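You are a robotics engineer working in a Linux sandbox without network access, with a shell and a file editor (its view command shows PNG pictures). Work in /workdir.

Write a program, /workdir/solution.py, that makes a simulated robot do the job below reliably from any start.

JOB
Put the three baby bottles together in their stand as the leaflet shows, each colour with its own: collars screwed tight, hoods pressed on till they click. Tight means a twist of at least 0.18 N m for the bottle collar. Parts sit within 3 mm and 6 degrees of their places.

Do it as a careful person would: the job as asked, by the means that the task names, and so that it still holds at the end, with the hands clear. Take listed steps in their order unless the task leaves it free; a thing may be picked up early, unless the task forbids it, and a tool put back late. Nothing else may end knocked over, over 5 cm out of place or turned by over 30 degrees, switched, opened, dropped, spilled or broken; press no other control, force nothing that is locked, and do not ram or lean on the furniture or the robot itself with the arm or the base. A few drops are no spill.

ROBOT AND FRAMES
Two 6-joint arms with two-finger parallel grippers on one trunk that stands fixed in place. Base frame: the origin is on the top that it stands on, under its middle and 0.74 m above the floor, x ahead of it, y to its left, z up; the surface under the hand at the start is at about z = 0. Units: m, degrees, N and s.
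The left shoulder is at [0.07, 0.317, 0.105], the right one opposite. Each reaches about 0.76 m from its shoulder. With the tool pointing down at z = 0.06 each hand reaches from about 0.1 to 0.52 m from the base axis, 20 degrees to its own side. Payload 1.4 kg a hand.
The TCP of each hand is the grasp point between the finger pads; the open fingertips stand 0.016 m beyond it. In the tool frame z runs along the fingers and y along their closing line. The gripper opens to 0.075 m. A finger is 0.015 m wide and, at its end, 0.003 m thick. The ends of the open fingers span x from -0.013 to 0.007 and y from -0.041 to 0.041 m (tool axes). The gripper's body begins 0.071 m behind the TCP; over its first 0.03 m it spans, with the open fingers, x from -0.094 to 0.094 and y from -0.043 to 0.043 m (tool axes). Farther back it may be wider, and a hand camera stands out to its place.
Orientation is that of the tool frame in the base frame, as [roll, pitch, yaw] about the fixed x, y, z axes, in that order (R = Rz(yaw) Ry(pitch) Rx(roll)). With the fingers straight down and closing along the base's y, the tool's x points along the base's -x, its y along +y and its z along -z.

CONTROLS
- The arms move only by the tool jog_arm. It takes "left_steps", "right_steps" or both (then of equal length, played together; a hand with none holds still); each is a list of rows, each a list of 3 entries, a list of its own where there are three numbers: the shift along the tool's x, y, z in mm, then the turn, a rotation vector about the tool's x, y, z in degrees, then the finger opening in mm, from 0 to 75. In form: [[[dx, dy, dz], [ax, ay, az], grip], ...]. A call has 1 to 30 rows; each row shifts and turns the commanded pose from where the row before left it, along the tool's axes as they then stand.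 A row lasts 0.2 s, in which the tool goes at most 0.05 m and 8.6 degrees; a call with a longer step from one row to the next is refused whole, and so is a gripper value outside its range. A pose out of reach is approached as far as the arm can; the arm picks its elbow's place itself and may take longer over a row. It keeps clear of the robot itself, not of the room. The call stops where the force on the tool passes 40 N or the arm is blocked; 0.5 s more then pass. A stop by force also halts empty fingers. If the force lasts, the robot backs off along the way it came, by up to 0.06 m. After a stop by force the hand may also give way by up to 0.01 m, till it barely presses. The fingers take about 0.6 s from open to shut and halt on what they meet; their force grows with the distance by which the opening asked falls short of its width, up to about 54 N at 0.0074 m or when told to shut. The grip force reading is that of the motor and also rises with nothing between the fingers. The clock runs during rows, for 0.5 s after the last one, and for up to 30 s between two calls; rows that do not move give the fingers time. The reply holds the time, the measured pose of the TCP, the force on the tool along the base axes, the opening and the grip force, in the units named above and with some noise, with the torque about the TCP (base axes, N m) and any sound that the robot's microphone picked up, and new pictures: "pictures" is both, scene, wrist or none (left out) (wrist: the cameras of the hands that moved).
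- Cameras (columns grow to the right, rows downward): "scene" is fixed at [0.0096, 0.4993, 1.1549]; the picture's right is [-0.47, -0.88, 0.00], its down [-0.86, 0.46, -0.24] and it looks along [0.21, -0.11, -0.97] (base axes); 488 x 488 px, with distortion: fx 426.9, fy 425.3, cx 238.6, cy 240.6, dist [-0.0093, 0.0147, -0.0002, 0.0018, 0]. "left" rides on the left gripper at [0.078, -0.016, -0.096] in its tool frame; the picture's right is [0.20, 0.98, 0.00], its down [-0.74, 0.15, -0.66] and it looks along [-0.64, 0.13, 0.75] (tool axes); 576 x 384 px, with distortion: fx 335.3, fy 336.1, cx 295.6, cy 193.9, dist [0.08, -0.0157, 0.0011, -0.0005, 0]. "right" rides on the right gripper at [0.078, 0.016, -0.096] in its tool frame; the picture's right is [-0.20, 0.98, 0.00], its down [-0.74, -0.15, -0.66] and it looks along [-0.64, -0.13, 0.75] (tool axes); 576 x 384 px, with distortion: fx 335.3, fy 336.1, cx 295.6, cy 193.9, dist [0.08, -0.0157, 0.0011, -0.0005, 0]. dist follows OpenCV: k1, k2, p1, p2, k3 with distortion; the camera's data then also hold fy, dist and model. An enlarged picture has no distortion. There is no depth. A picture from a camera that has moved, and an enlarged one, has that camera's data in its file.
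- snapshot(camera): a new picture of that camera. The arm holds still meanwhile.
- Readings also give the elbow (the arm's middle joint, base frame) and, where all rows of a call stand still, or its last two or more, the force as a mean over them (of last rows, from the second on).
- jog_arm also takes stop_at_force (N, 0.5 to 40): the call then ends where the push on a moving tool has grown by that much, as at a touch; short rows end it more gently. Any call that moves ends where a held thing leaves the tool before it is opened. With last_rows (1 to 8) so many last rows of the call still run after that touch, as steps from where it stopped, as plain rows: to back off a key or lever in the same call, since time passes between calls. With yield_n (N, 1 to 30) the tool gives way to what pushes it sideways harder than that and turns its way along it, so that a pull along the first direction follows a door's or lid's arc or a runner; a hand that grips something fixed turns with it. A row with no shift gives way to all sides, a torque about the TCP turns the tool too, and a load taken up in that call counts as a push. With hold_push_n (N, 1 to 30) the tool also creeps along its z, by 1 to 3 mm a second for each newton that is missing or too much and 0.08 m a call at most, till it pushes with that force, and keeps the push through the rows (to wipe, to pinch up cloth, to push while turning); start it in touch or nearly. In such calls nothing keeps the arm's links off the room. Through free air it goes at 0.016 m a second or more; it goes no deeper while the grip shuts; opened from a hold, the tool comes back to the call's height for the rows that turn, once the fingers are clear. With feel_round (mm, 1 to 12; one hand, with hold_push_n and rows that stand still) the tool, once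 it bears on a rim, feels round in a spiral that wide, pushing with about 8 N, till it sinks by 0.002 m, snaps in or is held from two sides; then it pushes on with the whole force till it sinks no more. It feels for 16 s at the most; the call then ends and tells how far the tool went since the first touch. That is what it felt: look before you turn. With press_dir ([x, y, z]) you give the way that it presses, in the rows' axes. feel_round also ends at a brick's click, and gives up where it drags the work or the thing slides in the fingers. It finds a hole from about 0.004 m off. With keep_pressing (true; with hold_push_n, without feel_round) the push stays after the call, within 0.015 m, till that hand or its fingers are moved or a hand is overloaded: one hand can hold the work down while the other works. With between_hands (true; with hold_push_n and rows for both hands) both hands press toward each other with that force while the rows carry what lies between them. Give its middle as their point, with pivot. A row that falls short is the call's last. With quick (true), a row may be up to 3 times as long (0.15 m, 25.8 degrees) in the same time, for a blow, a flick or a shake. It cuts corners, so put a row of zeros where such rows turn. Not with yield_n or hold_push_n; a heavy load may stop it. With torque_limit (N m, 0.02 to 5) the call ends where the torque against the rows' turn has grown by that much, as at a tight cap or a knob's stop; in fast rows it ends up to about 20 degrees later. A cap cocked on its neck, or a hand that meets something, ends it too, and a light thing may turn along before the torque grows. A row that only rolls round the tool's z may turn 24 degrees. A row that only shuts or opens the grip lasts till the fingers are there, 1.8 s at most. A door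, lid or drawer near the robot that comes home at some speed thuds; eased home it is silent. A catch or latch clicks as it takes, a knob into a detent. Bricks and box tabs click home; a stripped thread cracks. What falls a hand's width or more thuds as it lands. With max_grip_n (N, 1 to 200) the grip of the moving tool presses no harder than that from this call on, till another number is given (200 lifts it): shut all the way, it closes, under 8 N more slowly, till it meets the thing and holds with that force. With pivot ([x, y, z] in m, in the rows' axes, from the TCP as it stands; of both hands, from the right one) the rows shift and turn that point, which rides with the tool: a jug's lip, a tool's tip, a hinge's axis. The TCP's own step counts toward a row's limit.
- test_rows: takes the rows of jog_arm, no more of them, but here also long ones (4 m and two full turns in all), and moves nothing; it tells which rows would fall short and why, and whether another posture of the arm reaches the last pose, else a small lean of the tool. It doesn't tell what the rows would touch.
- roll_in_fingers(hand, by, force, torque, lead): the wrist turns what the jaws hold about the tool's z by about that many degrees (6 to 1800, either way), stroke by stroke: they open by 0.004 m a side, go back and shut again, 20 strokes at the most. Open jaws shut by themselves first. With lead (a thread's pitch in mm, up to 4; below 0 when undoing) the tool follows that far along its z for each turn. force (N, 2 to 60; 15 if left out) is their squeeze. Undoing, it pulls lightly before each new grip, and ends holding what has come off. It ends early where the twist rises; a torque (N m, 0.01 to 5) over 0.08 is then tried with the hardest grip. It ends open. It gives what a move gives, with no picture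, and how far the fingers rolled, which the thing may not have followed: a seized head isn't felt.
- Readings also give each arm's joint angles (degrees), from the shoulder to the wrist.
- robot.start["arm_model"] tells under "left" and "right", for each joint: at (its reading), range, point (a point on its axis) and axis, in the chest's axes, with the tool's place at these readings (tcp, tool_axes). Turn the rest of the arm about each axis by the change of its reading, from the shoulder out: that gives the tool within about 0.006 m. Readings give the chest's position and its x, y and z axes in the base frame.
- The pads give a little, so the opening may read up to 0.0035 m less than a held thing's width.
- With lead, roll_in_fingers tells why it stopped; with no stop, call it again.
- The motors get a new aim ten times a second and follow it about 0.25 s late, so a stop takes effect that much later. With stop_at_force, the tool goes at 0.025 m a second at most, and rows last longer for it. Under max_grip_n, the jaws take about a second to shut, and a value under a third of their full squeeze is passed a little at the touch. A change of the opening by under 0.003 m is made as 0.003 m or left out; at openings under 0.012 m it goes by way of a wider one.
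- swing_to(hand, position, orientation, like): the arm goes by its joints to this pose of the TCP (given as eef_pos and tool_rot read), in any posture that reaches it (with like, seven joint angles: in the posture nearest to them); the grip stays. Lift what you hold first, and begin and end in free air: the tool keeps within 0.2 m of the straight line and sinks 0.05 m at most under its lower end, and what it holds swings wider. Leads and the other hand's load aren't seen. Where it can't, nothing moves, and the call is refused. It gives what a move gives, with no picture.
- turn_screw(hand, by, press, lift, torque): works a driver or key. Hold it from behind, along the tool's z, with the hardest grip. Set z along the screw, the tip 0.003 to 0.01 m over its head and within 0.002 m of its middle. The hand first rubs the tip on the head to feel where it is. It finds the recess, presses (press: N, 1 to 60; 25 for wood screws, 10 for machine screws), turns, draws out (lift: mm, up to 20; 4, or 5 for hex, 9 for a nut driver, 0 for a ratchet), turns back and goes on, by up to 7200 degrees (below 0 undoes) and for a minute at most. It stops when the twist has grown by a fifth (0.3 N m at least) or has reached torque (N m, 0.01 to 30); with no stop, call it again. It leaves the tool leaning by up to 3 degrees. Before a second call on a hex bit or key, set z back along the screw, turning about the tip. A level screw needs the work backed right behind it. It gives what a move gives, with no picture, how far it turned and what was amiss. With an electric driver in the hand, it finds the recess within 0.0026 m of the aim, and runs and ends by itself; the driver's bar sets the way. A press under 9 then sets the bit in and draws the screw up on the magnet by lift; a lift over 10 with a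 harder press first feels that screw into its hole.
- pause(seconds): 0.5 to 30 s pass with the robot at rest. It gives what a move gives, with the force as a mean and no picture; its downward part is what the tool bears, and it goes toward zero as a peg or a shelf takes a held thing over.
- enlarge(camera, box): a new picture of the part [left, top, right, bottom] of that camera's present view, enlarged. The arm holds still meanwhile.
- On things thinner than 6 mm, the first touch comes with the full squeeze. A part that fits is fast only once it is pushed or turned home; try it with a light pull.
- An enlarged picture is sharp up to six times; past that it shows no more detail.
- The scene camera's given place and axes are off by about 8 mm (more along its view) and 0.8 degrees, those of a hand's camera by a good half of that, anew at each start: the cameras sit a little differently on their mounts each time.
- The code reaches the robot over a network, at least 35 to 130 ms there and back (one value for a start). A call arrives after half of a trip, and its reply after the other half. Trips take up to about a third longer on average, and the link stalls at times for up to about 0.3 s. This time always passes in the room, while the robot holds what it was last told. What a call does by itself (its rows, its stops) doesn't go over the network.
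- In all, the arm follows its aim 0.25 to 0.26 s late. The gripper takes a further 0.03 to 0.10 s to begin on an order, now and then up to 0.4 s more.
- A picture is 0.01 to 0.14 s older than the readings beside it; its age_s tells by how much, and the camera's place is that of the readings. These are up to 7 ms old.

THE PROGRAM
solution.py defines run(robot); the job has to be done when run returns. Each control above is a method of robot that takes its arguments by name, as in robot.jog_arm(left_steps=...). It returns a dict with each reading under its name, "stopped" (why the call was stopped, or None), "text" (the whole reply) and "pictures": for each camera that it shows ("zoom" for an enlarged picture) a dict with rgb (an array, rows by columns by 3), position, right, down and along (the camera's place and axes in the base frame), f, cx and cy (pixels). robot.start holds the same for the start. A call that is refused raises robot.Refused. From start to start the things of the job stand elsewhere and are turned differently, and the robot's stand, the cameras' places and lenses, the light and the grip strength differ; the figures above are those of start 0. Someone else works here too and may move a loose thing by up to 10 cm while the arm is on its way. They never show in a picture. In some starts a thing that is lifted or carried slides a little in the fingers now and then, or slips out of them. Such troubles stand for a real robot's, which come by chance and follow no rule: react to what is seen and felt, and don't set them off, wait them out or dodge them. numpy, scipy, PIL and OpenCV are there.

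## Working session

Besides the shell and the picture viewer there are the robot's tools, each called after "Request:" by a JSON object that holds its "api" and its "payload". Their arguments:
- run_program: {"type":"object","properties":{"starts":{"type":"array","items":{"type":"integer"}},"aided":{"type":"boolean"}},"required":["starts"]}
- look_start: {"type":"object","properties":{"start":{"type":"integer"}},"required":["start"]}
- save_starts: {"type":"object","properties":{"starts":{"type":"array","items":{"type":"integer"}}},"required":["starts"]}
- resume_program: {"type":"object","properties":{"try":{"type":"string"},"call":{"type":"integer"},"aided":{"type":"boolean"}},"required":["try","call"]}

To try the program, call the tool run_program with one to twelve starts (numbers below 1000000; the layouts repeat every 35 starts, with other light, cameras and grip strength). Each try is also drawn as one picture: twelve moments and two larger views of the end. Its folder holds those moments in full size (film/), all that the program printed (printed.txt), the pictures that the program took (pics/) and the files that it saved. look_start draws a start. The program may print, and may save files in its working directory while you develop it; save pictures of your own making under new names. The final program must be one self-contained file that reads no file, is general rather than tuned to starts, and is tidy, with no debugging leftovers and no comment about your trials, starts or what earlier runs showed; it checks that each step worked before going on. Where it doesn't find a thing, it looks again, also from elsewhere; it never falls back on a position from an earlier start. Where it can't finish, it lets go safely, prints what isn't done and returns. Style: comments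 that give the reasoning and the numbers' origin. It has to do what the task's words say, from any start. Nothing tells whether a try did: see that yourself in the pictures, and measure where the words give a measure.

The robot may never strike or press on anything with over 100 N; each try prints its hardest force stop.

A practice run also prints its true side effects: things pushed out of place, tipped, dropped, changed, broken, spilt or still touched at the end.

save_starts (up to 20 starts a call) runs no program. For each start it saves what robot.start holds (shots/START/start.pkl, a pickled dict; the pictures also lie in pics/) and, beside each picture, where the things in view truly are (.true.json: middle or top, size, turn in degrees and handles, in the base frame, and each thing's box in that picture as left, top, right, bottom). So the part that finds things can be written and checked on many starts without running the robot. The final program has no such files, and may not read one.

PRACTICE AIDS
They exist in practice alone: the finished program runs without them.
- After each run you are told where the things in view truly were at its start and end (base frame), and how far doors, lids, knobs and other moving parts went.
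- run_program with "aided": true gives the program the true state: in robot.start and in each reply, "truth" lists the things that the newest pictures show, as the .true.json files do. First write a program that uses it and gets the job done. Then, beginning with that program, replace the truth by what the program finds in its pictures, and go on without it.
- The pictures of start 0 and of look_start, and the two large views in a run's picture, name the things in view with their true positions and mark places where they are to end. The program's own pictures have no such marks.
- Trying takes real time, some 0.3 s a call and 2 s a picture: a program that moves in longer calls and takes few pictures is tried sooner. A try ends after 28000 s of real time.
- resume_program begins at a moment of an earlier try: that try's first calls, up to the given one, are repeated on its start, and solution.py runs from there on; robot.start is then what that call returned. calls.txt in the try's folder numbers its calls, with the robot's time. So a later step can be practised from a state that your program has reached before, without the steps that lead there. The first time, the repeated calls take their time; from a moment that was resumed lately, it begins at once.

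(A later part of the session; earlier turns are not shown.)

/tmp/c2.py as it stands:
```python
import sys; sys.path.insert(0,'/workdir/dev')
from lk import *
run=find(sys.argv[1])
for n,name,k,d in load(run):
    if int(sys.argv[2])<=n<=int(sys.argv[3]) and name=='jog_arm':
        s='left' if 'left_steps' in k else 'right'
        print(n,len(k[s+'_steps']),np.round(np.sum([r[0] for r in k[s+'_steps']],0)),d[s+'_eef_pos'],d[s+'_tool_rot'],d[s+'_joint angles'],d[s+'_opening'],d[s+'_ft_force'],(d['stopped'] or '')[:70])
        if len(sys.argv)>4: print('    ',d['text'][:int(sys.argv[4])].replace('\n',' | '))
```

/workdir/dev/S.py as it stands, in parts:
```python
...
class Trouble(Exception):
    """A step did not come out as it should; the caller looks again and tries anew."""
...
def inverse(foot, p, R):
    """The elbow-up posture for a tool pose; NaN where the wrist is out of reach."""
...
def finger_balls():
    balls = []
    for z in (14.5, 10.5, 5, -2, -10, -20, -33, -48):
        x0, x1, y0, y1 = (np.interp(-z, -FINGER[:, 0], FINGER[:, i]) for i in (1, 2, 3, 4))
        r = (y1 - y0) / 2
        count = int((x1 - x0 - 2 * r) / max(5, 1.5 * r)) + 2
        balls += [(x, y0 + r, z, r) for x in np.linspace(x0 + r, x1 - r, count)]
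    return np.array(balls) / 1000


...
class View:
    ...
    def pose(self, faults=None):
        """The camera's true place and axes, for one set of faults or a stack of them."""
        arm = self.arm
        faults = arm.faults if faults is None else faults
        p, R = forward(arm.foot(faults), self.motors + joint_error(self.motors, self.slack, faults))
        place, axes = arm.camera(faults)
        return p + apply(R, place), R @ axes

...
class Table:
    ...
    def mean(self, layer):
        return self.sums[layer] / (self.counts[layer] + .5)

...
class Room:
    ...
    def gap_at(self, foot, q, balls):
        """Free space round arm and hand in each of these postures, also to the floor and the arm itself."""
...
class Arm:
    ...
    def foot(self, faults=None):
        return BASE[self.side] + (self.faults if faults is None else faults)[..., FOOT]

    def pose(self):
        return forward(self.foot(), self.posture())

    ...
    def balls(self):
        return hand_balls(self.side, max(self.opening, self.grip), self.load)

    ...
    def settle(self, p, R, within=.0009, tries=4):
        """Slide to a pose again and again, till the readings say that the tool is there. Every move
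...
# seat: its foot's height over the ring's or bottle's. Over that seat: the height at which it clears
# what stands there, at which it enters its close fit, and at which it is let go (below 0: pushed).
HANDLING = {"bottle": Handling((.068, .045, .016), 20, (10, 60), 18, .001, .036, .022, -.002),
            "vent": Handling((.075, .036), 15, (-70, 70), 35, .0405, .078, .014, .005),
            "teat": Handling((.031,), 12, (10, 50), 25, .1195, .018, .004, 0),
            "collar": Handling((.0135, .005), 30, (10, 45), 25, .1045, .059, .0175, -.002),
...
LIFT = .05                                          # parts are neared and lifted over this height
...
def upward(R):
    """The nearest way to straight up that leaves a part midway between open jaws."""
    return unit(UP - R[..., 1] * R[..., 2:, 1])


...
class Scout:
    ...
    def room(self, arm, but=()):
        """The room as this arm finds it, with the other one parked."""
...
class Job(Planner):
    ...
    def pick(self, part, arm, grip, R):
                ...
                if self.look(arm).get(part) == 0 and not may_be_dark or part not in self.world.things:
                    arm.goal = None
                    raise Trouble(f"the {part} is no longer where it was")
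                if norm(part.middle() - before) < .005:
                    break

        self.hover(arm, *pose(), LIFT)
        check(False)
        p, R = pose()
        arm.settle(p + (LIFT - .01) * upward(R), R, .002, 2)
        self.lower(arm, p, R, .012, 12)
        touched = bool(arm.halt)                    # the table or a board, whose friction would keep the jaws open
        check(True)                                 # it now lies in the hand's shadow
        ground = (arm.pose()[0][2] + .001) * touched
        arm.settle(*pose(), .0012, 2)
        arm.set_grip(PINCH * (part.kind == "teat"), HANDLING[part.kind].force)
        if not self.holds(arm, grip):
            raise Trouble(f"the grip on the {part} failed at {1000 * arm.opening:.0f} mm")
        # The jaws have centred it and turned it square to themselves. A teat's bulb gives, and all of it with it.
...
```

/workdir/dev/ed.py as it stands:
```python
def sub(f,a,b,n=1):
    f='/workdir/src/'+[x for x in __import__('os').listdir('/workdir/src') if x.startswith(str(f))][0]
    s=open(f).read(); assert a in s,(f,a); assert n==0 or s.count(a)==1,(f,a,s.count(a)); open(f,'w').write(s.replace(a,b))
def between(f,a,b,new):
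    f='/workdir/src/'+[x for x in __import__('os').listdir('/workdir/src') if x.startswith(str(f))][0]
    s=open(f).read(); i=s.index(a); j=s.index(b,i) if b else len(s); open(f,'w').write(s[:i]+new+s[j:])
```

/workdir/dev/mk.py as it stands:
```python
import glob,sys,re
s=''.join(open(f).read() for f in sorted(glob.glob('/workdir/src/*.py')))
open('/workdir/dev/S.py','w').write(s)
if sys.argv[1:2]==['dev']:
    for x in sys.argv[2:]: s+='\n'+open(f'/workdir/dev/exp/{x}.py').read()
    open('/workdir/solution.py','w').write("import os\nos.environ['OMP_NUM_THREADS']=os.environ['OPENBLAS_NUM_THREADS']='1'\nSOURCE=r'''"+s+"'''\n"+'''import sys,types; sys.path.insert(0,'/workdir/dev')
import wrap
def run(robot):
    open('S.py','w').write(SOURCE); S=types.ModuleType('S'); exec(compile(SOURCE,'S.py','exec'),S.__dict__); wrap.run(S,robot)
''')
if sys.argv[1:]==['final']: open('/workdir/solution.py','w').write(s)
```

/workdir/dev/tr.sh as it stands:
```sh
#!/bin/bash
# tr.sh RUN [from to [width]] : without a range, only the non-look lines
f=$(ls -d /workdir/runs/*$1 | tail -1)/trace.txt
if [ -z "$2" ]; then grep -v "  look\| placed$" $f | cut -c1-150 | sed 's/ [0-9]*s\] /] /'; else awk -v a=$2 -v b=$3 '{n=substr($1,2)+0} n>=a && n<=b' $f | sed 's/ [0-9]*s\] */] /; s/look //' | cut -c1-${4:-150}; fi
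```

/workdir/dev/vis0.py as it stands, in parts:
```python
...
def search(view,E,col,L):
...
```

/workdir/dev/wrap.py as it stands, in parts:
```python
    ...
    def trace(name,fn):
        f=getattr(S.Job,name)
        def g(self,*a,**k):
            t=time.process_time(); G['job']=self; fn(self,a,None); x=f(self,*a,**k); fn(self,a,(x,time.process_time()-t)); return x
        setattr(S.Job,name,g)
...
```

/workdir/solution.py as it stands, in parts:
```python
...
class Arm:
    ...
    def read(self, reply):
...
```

```bash
cd /workdir; cp old/solution_run035.py solution.py; dev/tr.sh 037_start2010 205 300 200; python3 /tmp/c2.py 037_start2010 228 262 | cut -c1-220
```

```text
[206] l  watch<line_up bv*92/7 e(1.6,1.1,-1.9) t2/1
[208] l  watch<line_up bv*84/4 e(0.5,0.3,-1.5) t0/1 pc93/3 gh88/8
[211] l  watch<line_up bv*88/4 e(0.5,0.5,-1.7) t2/2 pc81/4 gh64/10 pb84/5 e(-1.3,1.1,-1.4) t1/0
[213] l  watch<line_up bv*77/3 e(0.2,0.9,-2.3) t2/1 pc72/3 gh73/8 pb86/5 e(-1.1,1.1,-1.4) t1/0
[214] let_go off [ 4.46 -1.17  7.27] F [-1.4  0.4  0.6] 
[217] l  sits<accept 
[219] l  inspect<sits pr69/6 yr68/4 yc81/7 pc84/10 gh87/6 bv85/4 bv89/7 e(-1.3,2.5,-1.7) t4/0 pb63/10 e(-0.2,1.7,-1.5) t1/0 yb71/3
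[219] sits True [-0.48  0.48 -0.23] tilt 4.4
[219] blue vent placed
[221] l  inspect<find bv92/10
[221] grip blue vent [0.22 0.65 0.02] axis [-0.53  0.84  0.13] left lean 60 h 75 q [ 81.  42.  78.  66.  29. -33.] 0.2s
[223] l  check<pick bv93/9 e(-0.5,1.2,4.9) t83/85
[226] l  check<pick bv68/8 e(-0.0,1.3,4.7) t83/85
[232] l  watch<pick bv*93/7 e(0.6,0.1,6.0) t82/84
[232] put blue vent lean 58 open 0.0352 q [-71. -20. 133.  53. -57. -72.]
[234] l  watch<line_up bv*92/7 e(2.9,1.9,0.8) t1/0 bv94/3
[236] l  watch<line_up bv*92/7 e(1.8,1.6,1.0) t0/1 bv94/3
[238] l  watch<line_up bv*79/4 e(0.5,1.3,1.0) t1/1 bv92/3 bt89/10 gb85/4 pb77/4 yb86/4 e(-0.4,1.6,1.0) t1/0
[244] l  watch<line_up bv*82/4 e(-0.0,1.8,0.7) t1/1 bv93/3 bt86/10 gb79/3 pb81/4 yb87/4 e(0.6,1.6,1.0) t1/0
[246] l  watch<line_up bv*80/4 e(-0.2,1.0,1.3) t0/0 bv93/3 bt90/10 gb76/4 pb80/4 yb84/4 e(0.9,1.6,1.0) t1/0
[252] l  watch<line_up bv*83/4 e(0.1,1.9,0.9) t1/1 bv94/3 bt91/10 gb80/3 pb77/4 yb86/4 e(0.9,2.5,1.0) t1/0
[253] l  watch<line_up bv*84/4 e(0.0,1.8,0.8) t1/1 bv94/3 bt90/10 gb78/3 pb77/4 yb86/4 e(0.9,2.4,1.0) t1/0
[256] l  watch<line_up bv*84/4 e(0.7,1.6,1.0) t1/1 bv94/3 bt90/10 gb77/3 pb80/4 yb84/4 e(0.9,2.4,1.0) t1/0
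[259] trouble: the blue vent does not go in
[260] back_out [0.23 0.14 0.14]
[261] back_out [0.23 0.14 0.19]
[261] put blue vent lean 59 open 0.0352 q [-11. -21. 134.  52.  57.  71.]
[263] l  watch<line_up bv*93/7 e(1.8,1.9,0.3) t1/1 gh92/7 ph85/6 yh88/3
[265] l  watch<line_up bv*92/7 e(1.8,2.0,0.2) t0/1 gh84/9 ph80/10 yh88/4
[267] l  watch<line_up bv*83/4 e(0.8,1.3,-0.1) t1/1 yh97/10 gb68/5 yb89/4 e(0.1,2.2,1.0) t1/0
[268] let_go off [ 3.64 -2.65  8.47] F [0.8 0.2 2.7] 
[271] l  sits<accept gh92/5 ph83/5
[273] l  inspect<sits gr86/3 pc85/10 gh92/10 bv81/3 bv95/4 bv91/7 e(0.4,1.6,-0.6) t1/0 gb74/10 pb70/7 yb71/10 e(-0.3,1.5,1.0) t1/0
[273] sits True [-0.08  0.49 -1.59] tilt 0.9
[273] blue vent placed
[275] l  inspect<find bv76/10 bv96/4 bt94/10 pb73/4
[275] grip blue vent [0.3  0.23 0.02] axis [ 0.85 -0.49  0.2 ] left lean 70 h 75 q [-19.  21. 106.  61.  -2.  11.] 0.2s
[277] l  check<pick gr90/5 bv92/7 e(-1.4,2.0,0.2) t79/78 bt75/4 gb82/6 e(-0.9,1.2,-0.6) t1/0 yb83/3
[280] l  check<pick bv92/8 e(-1.5,1.9,0.3) t79/78
[284] l  watch<pick bv*98/7 e(-0.6,2.1,0.3) t78/78 gr89/6 yr74/3 bt87/4 gb83/7 e(-0.9,1.3,-0.7) t1/0 yb85/4
[284] put blue vent lean 69 open 0.0352 q [ -8.  -2. 124.  37.  68.  68.]
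[286] l  watch<line_up bv*96/7 e(0.6,-0.8,-1.0) t4/2
[288] l  watch<line_up bv*96/7 e(1.9,0.5,-1.4) t0/2
[290] l  watch<line_up bv*87/3 e(0.9,0.7,-1.3) t1/2 gb80/3 e(-0.9,1.2,-0.7) t1/0 pb85/3
[293] l  watch<line_up bv*88/3 e(0.5,0.6,-0.5) t0/1 gb78/3 e(-0.9,1.2,-0.7) t1/0 pb87/3
[294] let_go off [ 0.76 -1.7   6.  ] F [-0.7  0.1  2.1] 
[297] l  sits<accept 
[299] l  inspect<sits gr84/3 pr70/6 pc80/10 gh93/4 bv91/6 bv89/7 e(-0.8,3.6,0.2) t4/0 gb61/10 e(0.6,2.4,-0.7) t1/0 pb59/10
[299] sits True [-1.32  1.28  0.84] tilt 4.1
[299] blue vent placed
228 2 [-2. -0.  0.] [0.2221, 0.6473, 0.0401] [-158.7, -24.3, -68.8] [-80.8, 42.0, 0.0, 76.7, 71.1, 59.5, 32.3] 0.0538 [-3.7, -2.4, 8.1] 
229 2 [0. 0. 0.] [0.2214, 0.6467, 0.0373] [-158.9, -24.0, -69.1] [-80.8, 42.1, 0.0, 77.0, 70.7, 59.9, 32.0] 0.0352 [-2.1, -4.1, 4.2] 
230 1 [0. 0. 0.] [0.2214, 0.6467, 0.0373] [-158.9, -24.0, -69.1] [-80.8, 42.1, 0.0, 77.0, 70.8, 59.9, 32.0] 0.0352 [-3.7, -5.1, 5.5] 
231 7 [ 35.   2. -67.] [0.2002, 0.6372, 0.0989] [-159.1, -23.5, -69.3] [-83.3, 36.6, 0.0, 71.9, 82.5, 60.8, 29.0] 0.0352 [0.0, 0.4, -1.6] 
233 23 [ 443. -239. -163.] [0.2338, 0.1419, 0.2148] [172.6, 56.3, -178.2] [71.3, -19.2, 0.0, 109.0, 78.3, 145.8, 70.7] 0.0352 [0.3, 0.4, 0.5] 
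235 3 [15. -1. 11.] [0.2351, 0.1451, 0.1955] [172.1, 57.6, -178.5] [71.5, -20.7, 0.0, 115.0, 73.8, 147.1, 70.9] 0.0352 [0.5, -1.0, 2.1] 
237 7 [52. -4. 31.] [0.2349, 0.1441, 0.1349] [171.7, 57.8, -178.4] [71.9, -20.6, 0.0, 128.8, 61.1, 147.6, 72.3] 0.0352 [-1.0, 0.0, 0.6] 
239 5 [11.  0.  6.] [0.2398, 0.1445, 0.1276] [173.7, 58.4, -176.1] [70.7, -21.1, 0.0, 131.1, 57.0, 147.7, 71.0] 0.0352 [-1.6, -2.7, 5.0] 
240 4 [ 5.  4. -0.] [0.2398, 0.1461, 0.1271] [172.9, 58.8, -177.1] [70.9, -21.4, 0.0, 131.7, 56.7, 148.1, 70.5] 0.0352 [-1.7, -0.9, 7.1] 
241 4 [-20.   1.  -8.] [0.237, 0.1489, 0.1381] [171.2, 57.7, -179.2] [70.8, -22.1, 0.0, 129.1, 60.3, 147.2, 69.5] 0.0352 [-0.2, 0.3, -1.2] 
242 2 [ 5. -6. -1.] [0.236, 0.1468, 0.1351] [170.8, 56.5, -179.3] [70.7, -21.0, 0.0, 128.6, 60.8, 146.2, 70.1] 0.0352 [-0.8, 2.1, -1.5] 
243 2 [-2. -5. -2.] [0.2357, 0.1429, 0.1365] [173.2, 56.8, -177.5] [71.0, -21.3, 0.0, 128.5, 60.1, 146.1, 70.4] 0.0352 [0.1, 0.8, -1.2] 
245 2 [0. 6. 1.] [0.2344, 0.1448, 0.1364] [173.2, 56.9, -177.2] [71.3, -21.5, 0.0, 128.7, 60.8, 146.4, 71.3] 0.0352 [0.7, -0.9, 0.7] 
247 6 [12. -4.  9.] [0.2408, 0.1425, 0.1273] [174.4, 58.9, -175.7] [70.9, -21.1, 0.0, 131.5, 56.0, 148.1, 70.7] 0.0352 [-0.7, -0.4, 5.5] 
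248 4 [ 4.  7. -1.] [0.2407, 0.1455, 0.1276] [173.2, 58.7, -176.7] [70.7, -21.2, 0.0, 131.4, 56.6, 148.1, 70.5] 0.0352 [0.9, 0.9, 5.2] 
249 4 [-19.   0.  -7.] [0.2385, 0.1471, 0.1386] [170.8, 57.4, -179.4] [70.4, -21.3, 0.0, 128.4, 60.5, 147.0, 69.4] 0.0352 [-0.1, 2.0, -1.5] 
250 2 [ 6. -6. -2.] [0.2342, 0.1434, 0.1353] [172.8, 56.7, -178.0] [71.3, -21.3, 0.0, 128.7, 60.3, 146.1, 70.6] 0.0352 [0.0, -1.4, 1.3] 
251 2 [-2.  2.  1.] [0.2351, 0.1449, 0.1357] [173.5, 56.7, -177.2] [70.9, -21.8, 0.0, 128.9, 60.1, 146.0, 70.5] 0.0352 [-1.5, -1.5, 1.3] 
254 2 [-1.  2.  1.] [0.2336, 0.1444, 0.1333] [171.2, 57.5, -179.1] [72.0, -20.6, 0.0, 129.0, 61.1, 147.3, 72.0] 0.0352 [1.9, 2.4, -1.8] 
255 2 [-5. -1.  0.] [0.2363, 0.1451, 0.1379] [172.7, 57.8, -177.4] [71.4, -21.2, 0.0, 128.6, 60.9, 147.4, 71.6] 0.0352 [-1.7, -0.3, -0.5] 
257 6 [15. -2.  7.] [0.2396, 0.1439, 0.127] [174.6, 58.8, -175.8] [71.0, -21.7, 0.0, 131.8, 56.0, 147.9, 70.5] 0.0352 [-0.6, -2.9, 4.3] 
258 4 [ 5.  3. -1.] [0.24, 0.1449, 0.1268] [173.1, 59.1, -176.9] [71.0, -21.2, 0.0, 131.7, 56.4, 148.4, 70.7] 0.0352 [0.1, 0.7, 4.4] 
259 3 [-18.   2.  -8.] [0.2381, 0.1478, 0.1381] [170.4, 57.8, -179.5] [70.8, -21.0, 0.0, 128.5, 61.0, 147.5, 70.3] 0.0352 [-0.2, 0.0, -1.6] 
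260 3 [ 1. -2.  0.] [0.2373, 0.1472, 0.1378] [170.2, 57.7, -179.8] [71.0, -20.9, 0.0, 128.4, 61.1, 147.5, 70.4] 0.0352 [0.1, -0.6, 0.1] 
261 6 [-42.   5. -27.] [0.2384, 0.1468, 0.1881] [170.9, 57.7, -179.2] [70.7, -20.8, 0.0, 116.9, 71.6, 147.3, 69.8] 0.0352 [0.2, -1.2, -0.3] 
262 21 [-23.  45. -26.] [0.2383, 0.1471, 0.2164] [-176.5, 58.4, 92.1] [10.7, -21.1, 0.0, 110.7, 76.6, 32.6, -71.7] 0.0352 [-0.9, -0.5, 0.4] 
```

```bash
cd /workdir; python3 - <<'EOF'
import glob,re,numpy as np
rows=[]
for f in glob.glob('/workdir/runs/0[23]*/trace.txt'):
    if int(f.split('/')[3][:3])<28: continue
    cur=None
    for l in open(f):
        m=re.search(r'\] put (\w+) (\w+) lean (-?\d+)',l)
        if m: cur=(m[2],int(m[3]))
        if 'set_down' in l and 'look' not in l: cur=None
        m=re.search(r'let_go off \[(.*?)\] F \[(.*?)\](.*)',l)
        if m and cur and cur[0]=='vent': rows.append([cur[1],*map(float,m[1].split()),float(m[2].split()[2]),len(m[3].strip())>0]); cur=None
A=np.array(rows); print(len(A))
for lo,hi in ((-80,-30),(-30,10),(10,30),(30,45),(45,60),(60,80)):
    a=A[(A[:,0]>=lo)&(A[:,0]<hi)]
    if len(a): print(lo,hi,len(a),'z',np.percentile(a[:,3],[10,50,90,100]).round(1),'xy',np.percentile(np.hypot(a[:,1],a[:,2]),[50,90,100]).round(1),'Fz',np.percentile(a[:,4],[50,90]).round(1),'stopped',a[:,5].mean().round(2))
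EOF
grep -h -A6 "put blue vent" runs/0{28,29,30,34,37}*/trace.txt >/dev/null; grep -h "vent does not sit\|tap blue" runs/0{28,29,30,34,37}*/trace.txt | wc -l; cat dev/exp/poke.py
```

```text
130
-80 -30 25 z [4.7 5.6 6.9 7.9] xy [0.9 2.  2.2] Fz [1.  2.1] stopped 0.0
30 45 10 z [7.2 8.  8.6 8.7] xy [5.  6.5 7.3] Fz [2.8 4.3] stopped 0.0
45 60 48 z [6.8 7.7 8.6 9.1] xy [2.7 6.2 7.2] Fz [2.2 3.3] stopped 0.0
60 80 47 z [4.8 6.1 7.3 8. ] xy [1.7 3.4 6.2] Fz [1.6 2.6] stopped 0.0
1

_rng=np.random.default_rng(); _cg=Job.choose_grip; _lg=Job.let_go; _count=Counter()
def choose_grip_(self,part,stack):
    if norm((part.place-stack[0].place)[:2])>.04 and _count['n']<5 and _rng.random()<.3:
        _count['n']+=1; return None
    return _cg(self,part,stack)
Job.choose_grip=choose_grip_
def let_go_(self,arm,place,axis,rise):
    if arm.load.kind=='vent' and axis[2]>.99:
        p,R=arm.pose(); a=_rng.uniform(0,6.3); arm.slide(p+[.003*np.cos(a),.003*np.sin(a),.005],R)
    return _lg(self,arm,place,axis,rise)
Job.let_go=let_go_
```

```bash
cd /workdir; cat > /tmp/e2.py <<'EOF'
import sys; sys.path.insert(0,'dev')
from ed import *
sub('17','for z in (14.5, 10.5, 5, -2, -10, -20, -33, -48):','for z in (14.5, 10.5, 5, -2, -10, -20, -33, -48, -59):')
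sub('47','.0405, .078, .014, .005),','.0405, .078, .014, .01),')
sub('47','''at which it is let go (below 0: pushed).
''','''at which it is let go (below 0: pushed).
# The fingertips stand up to 9 mm below a vent's flange, so it is let go before they meet the
# bottle's mouth, and its cone guides it in.
''')
sub('60','''        p, R = pose()
        arm.settle(p + (LIFT - .01) * upward(R), R, .002, 2)
''','''        p, R = pose()                               # the close look may have moved it toward something
        way = inverse(arm.foot(), p + np.linspace(0, LIFT, 4)[:, None] * upward(R), R)
        if self.room(arm, [part]).gap_at(arm.foot(), way, arm.balls()).min() < -.001:
            raise Trouble(f"no room for the hand round the {part}")
        arm.settle(p + (LIFT - .01) * upward(R), R, .002, 2)
''')
EOF
python3 dev/mk.py; ls /tmp/plan3_*.pkl; (time python3 dev/plan3.py before11 >/tmp/p3_before.txt) 2>&1 | grep real; python3 /tmp/e2.py; python3 dev/mk.py; (time python3 dev/plan3.py root before11) 2>&1 | cut -c1-220
```

```text
/tmp/plan3_a.pkl
/tmp/plan3_b.pkl
/tmp/plan3_c.pkl
/tmp/plan3_d.pkl
real	1m55.744s
605 relays 41
(13, 'bottle', 0) NOGRIP    was NOGRIP
(13, 'collar', 2) l30h14 seat0.4    was l30h14 seat0.4
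(13, 'hood', 2) l35h28 seat0.4    was l35h28 seat0.4
(13, 'screw', 2) seat0.4    was seat0.4

real	2m0.998s
user	3m57.602s
sys	0m1.136s
```

```bash
cd /workdir; python3 dev/mk.py final; python3 -c "import ast;ast.parse(open('solution.py').read())"; awk 'length>120' solution.py | wc -l
```

```text
0
```

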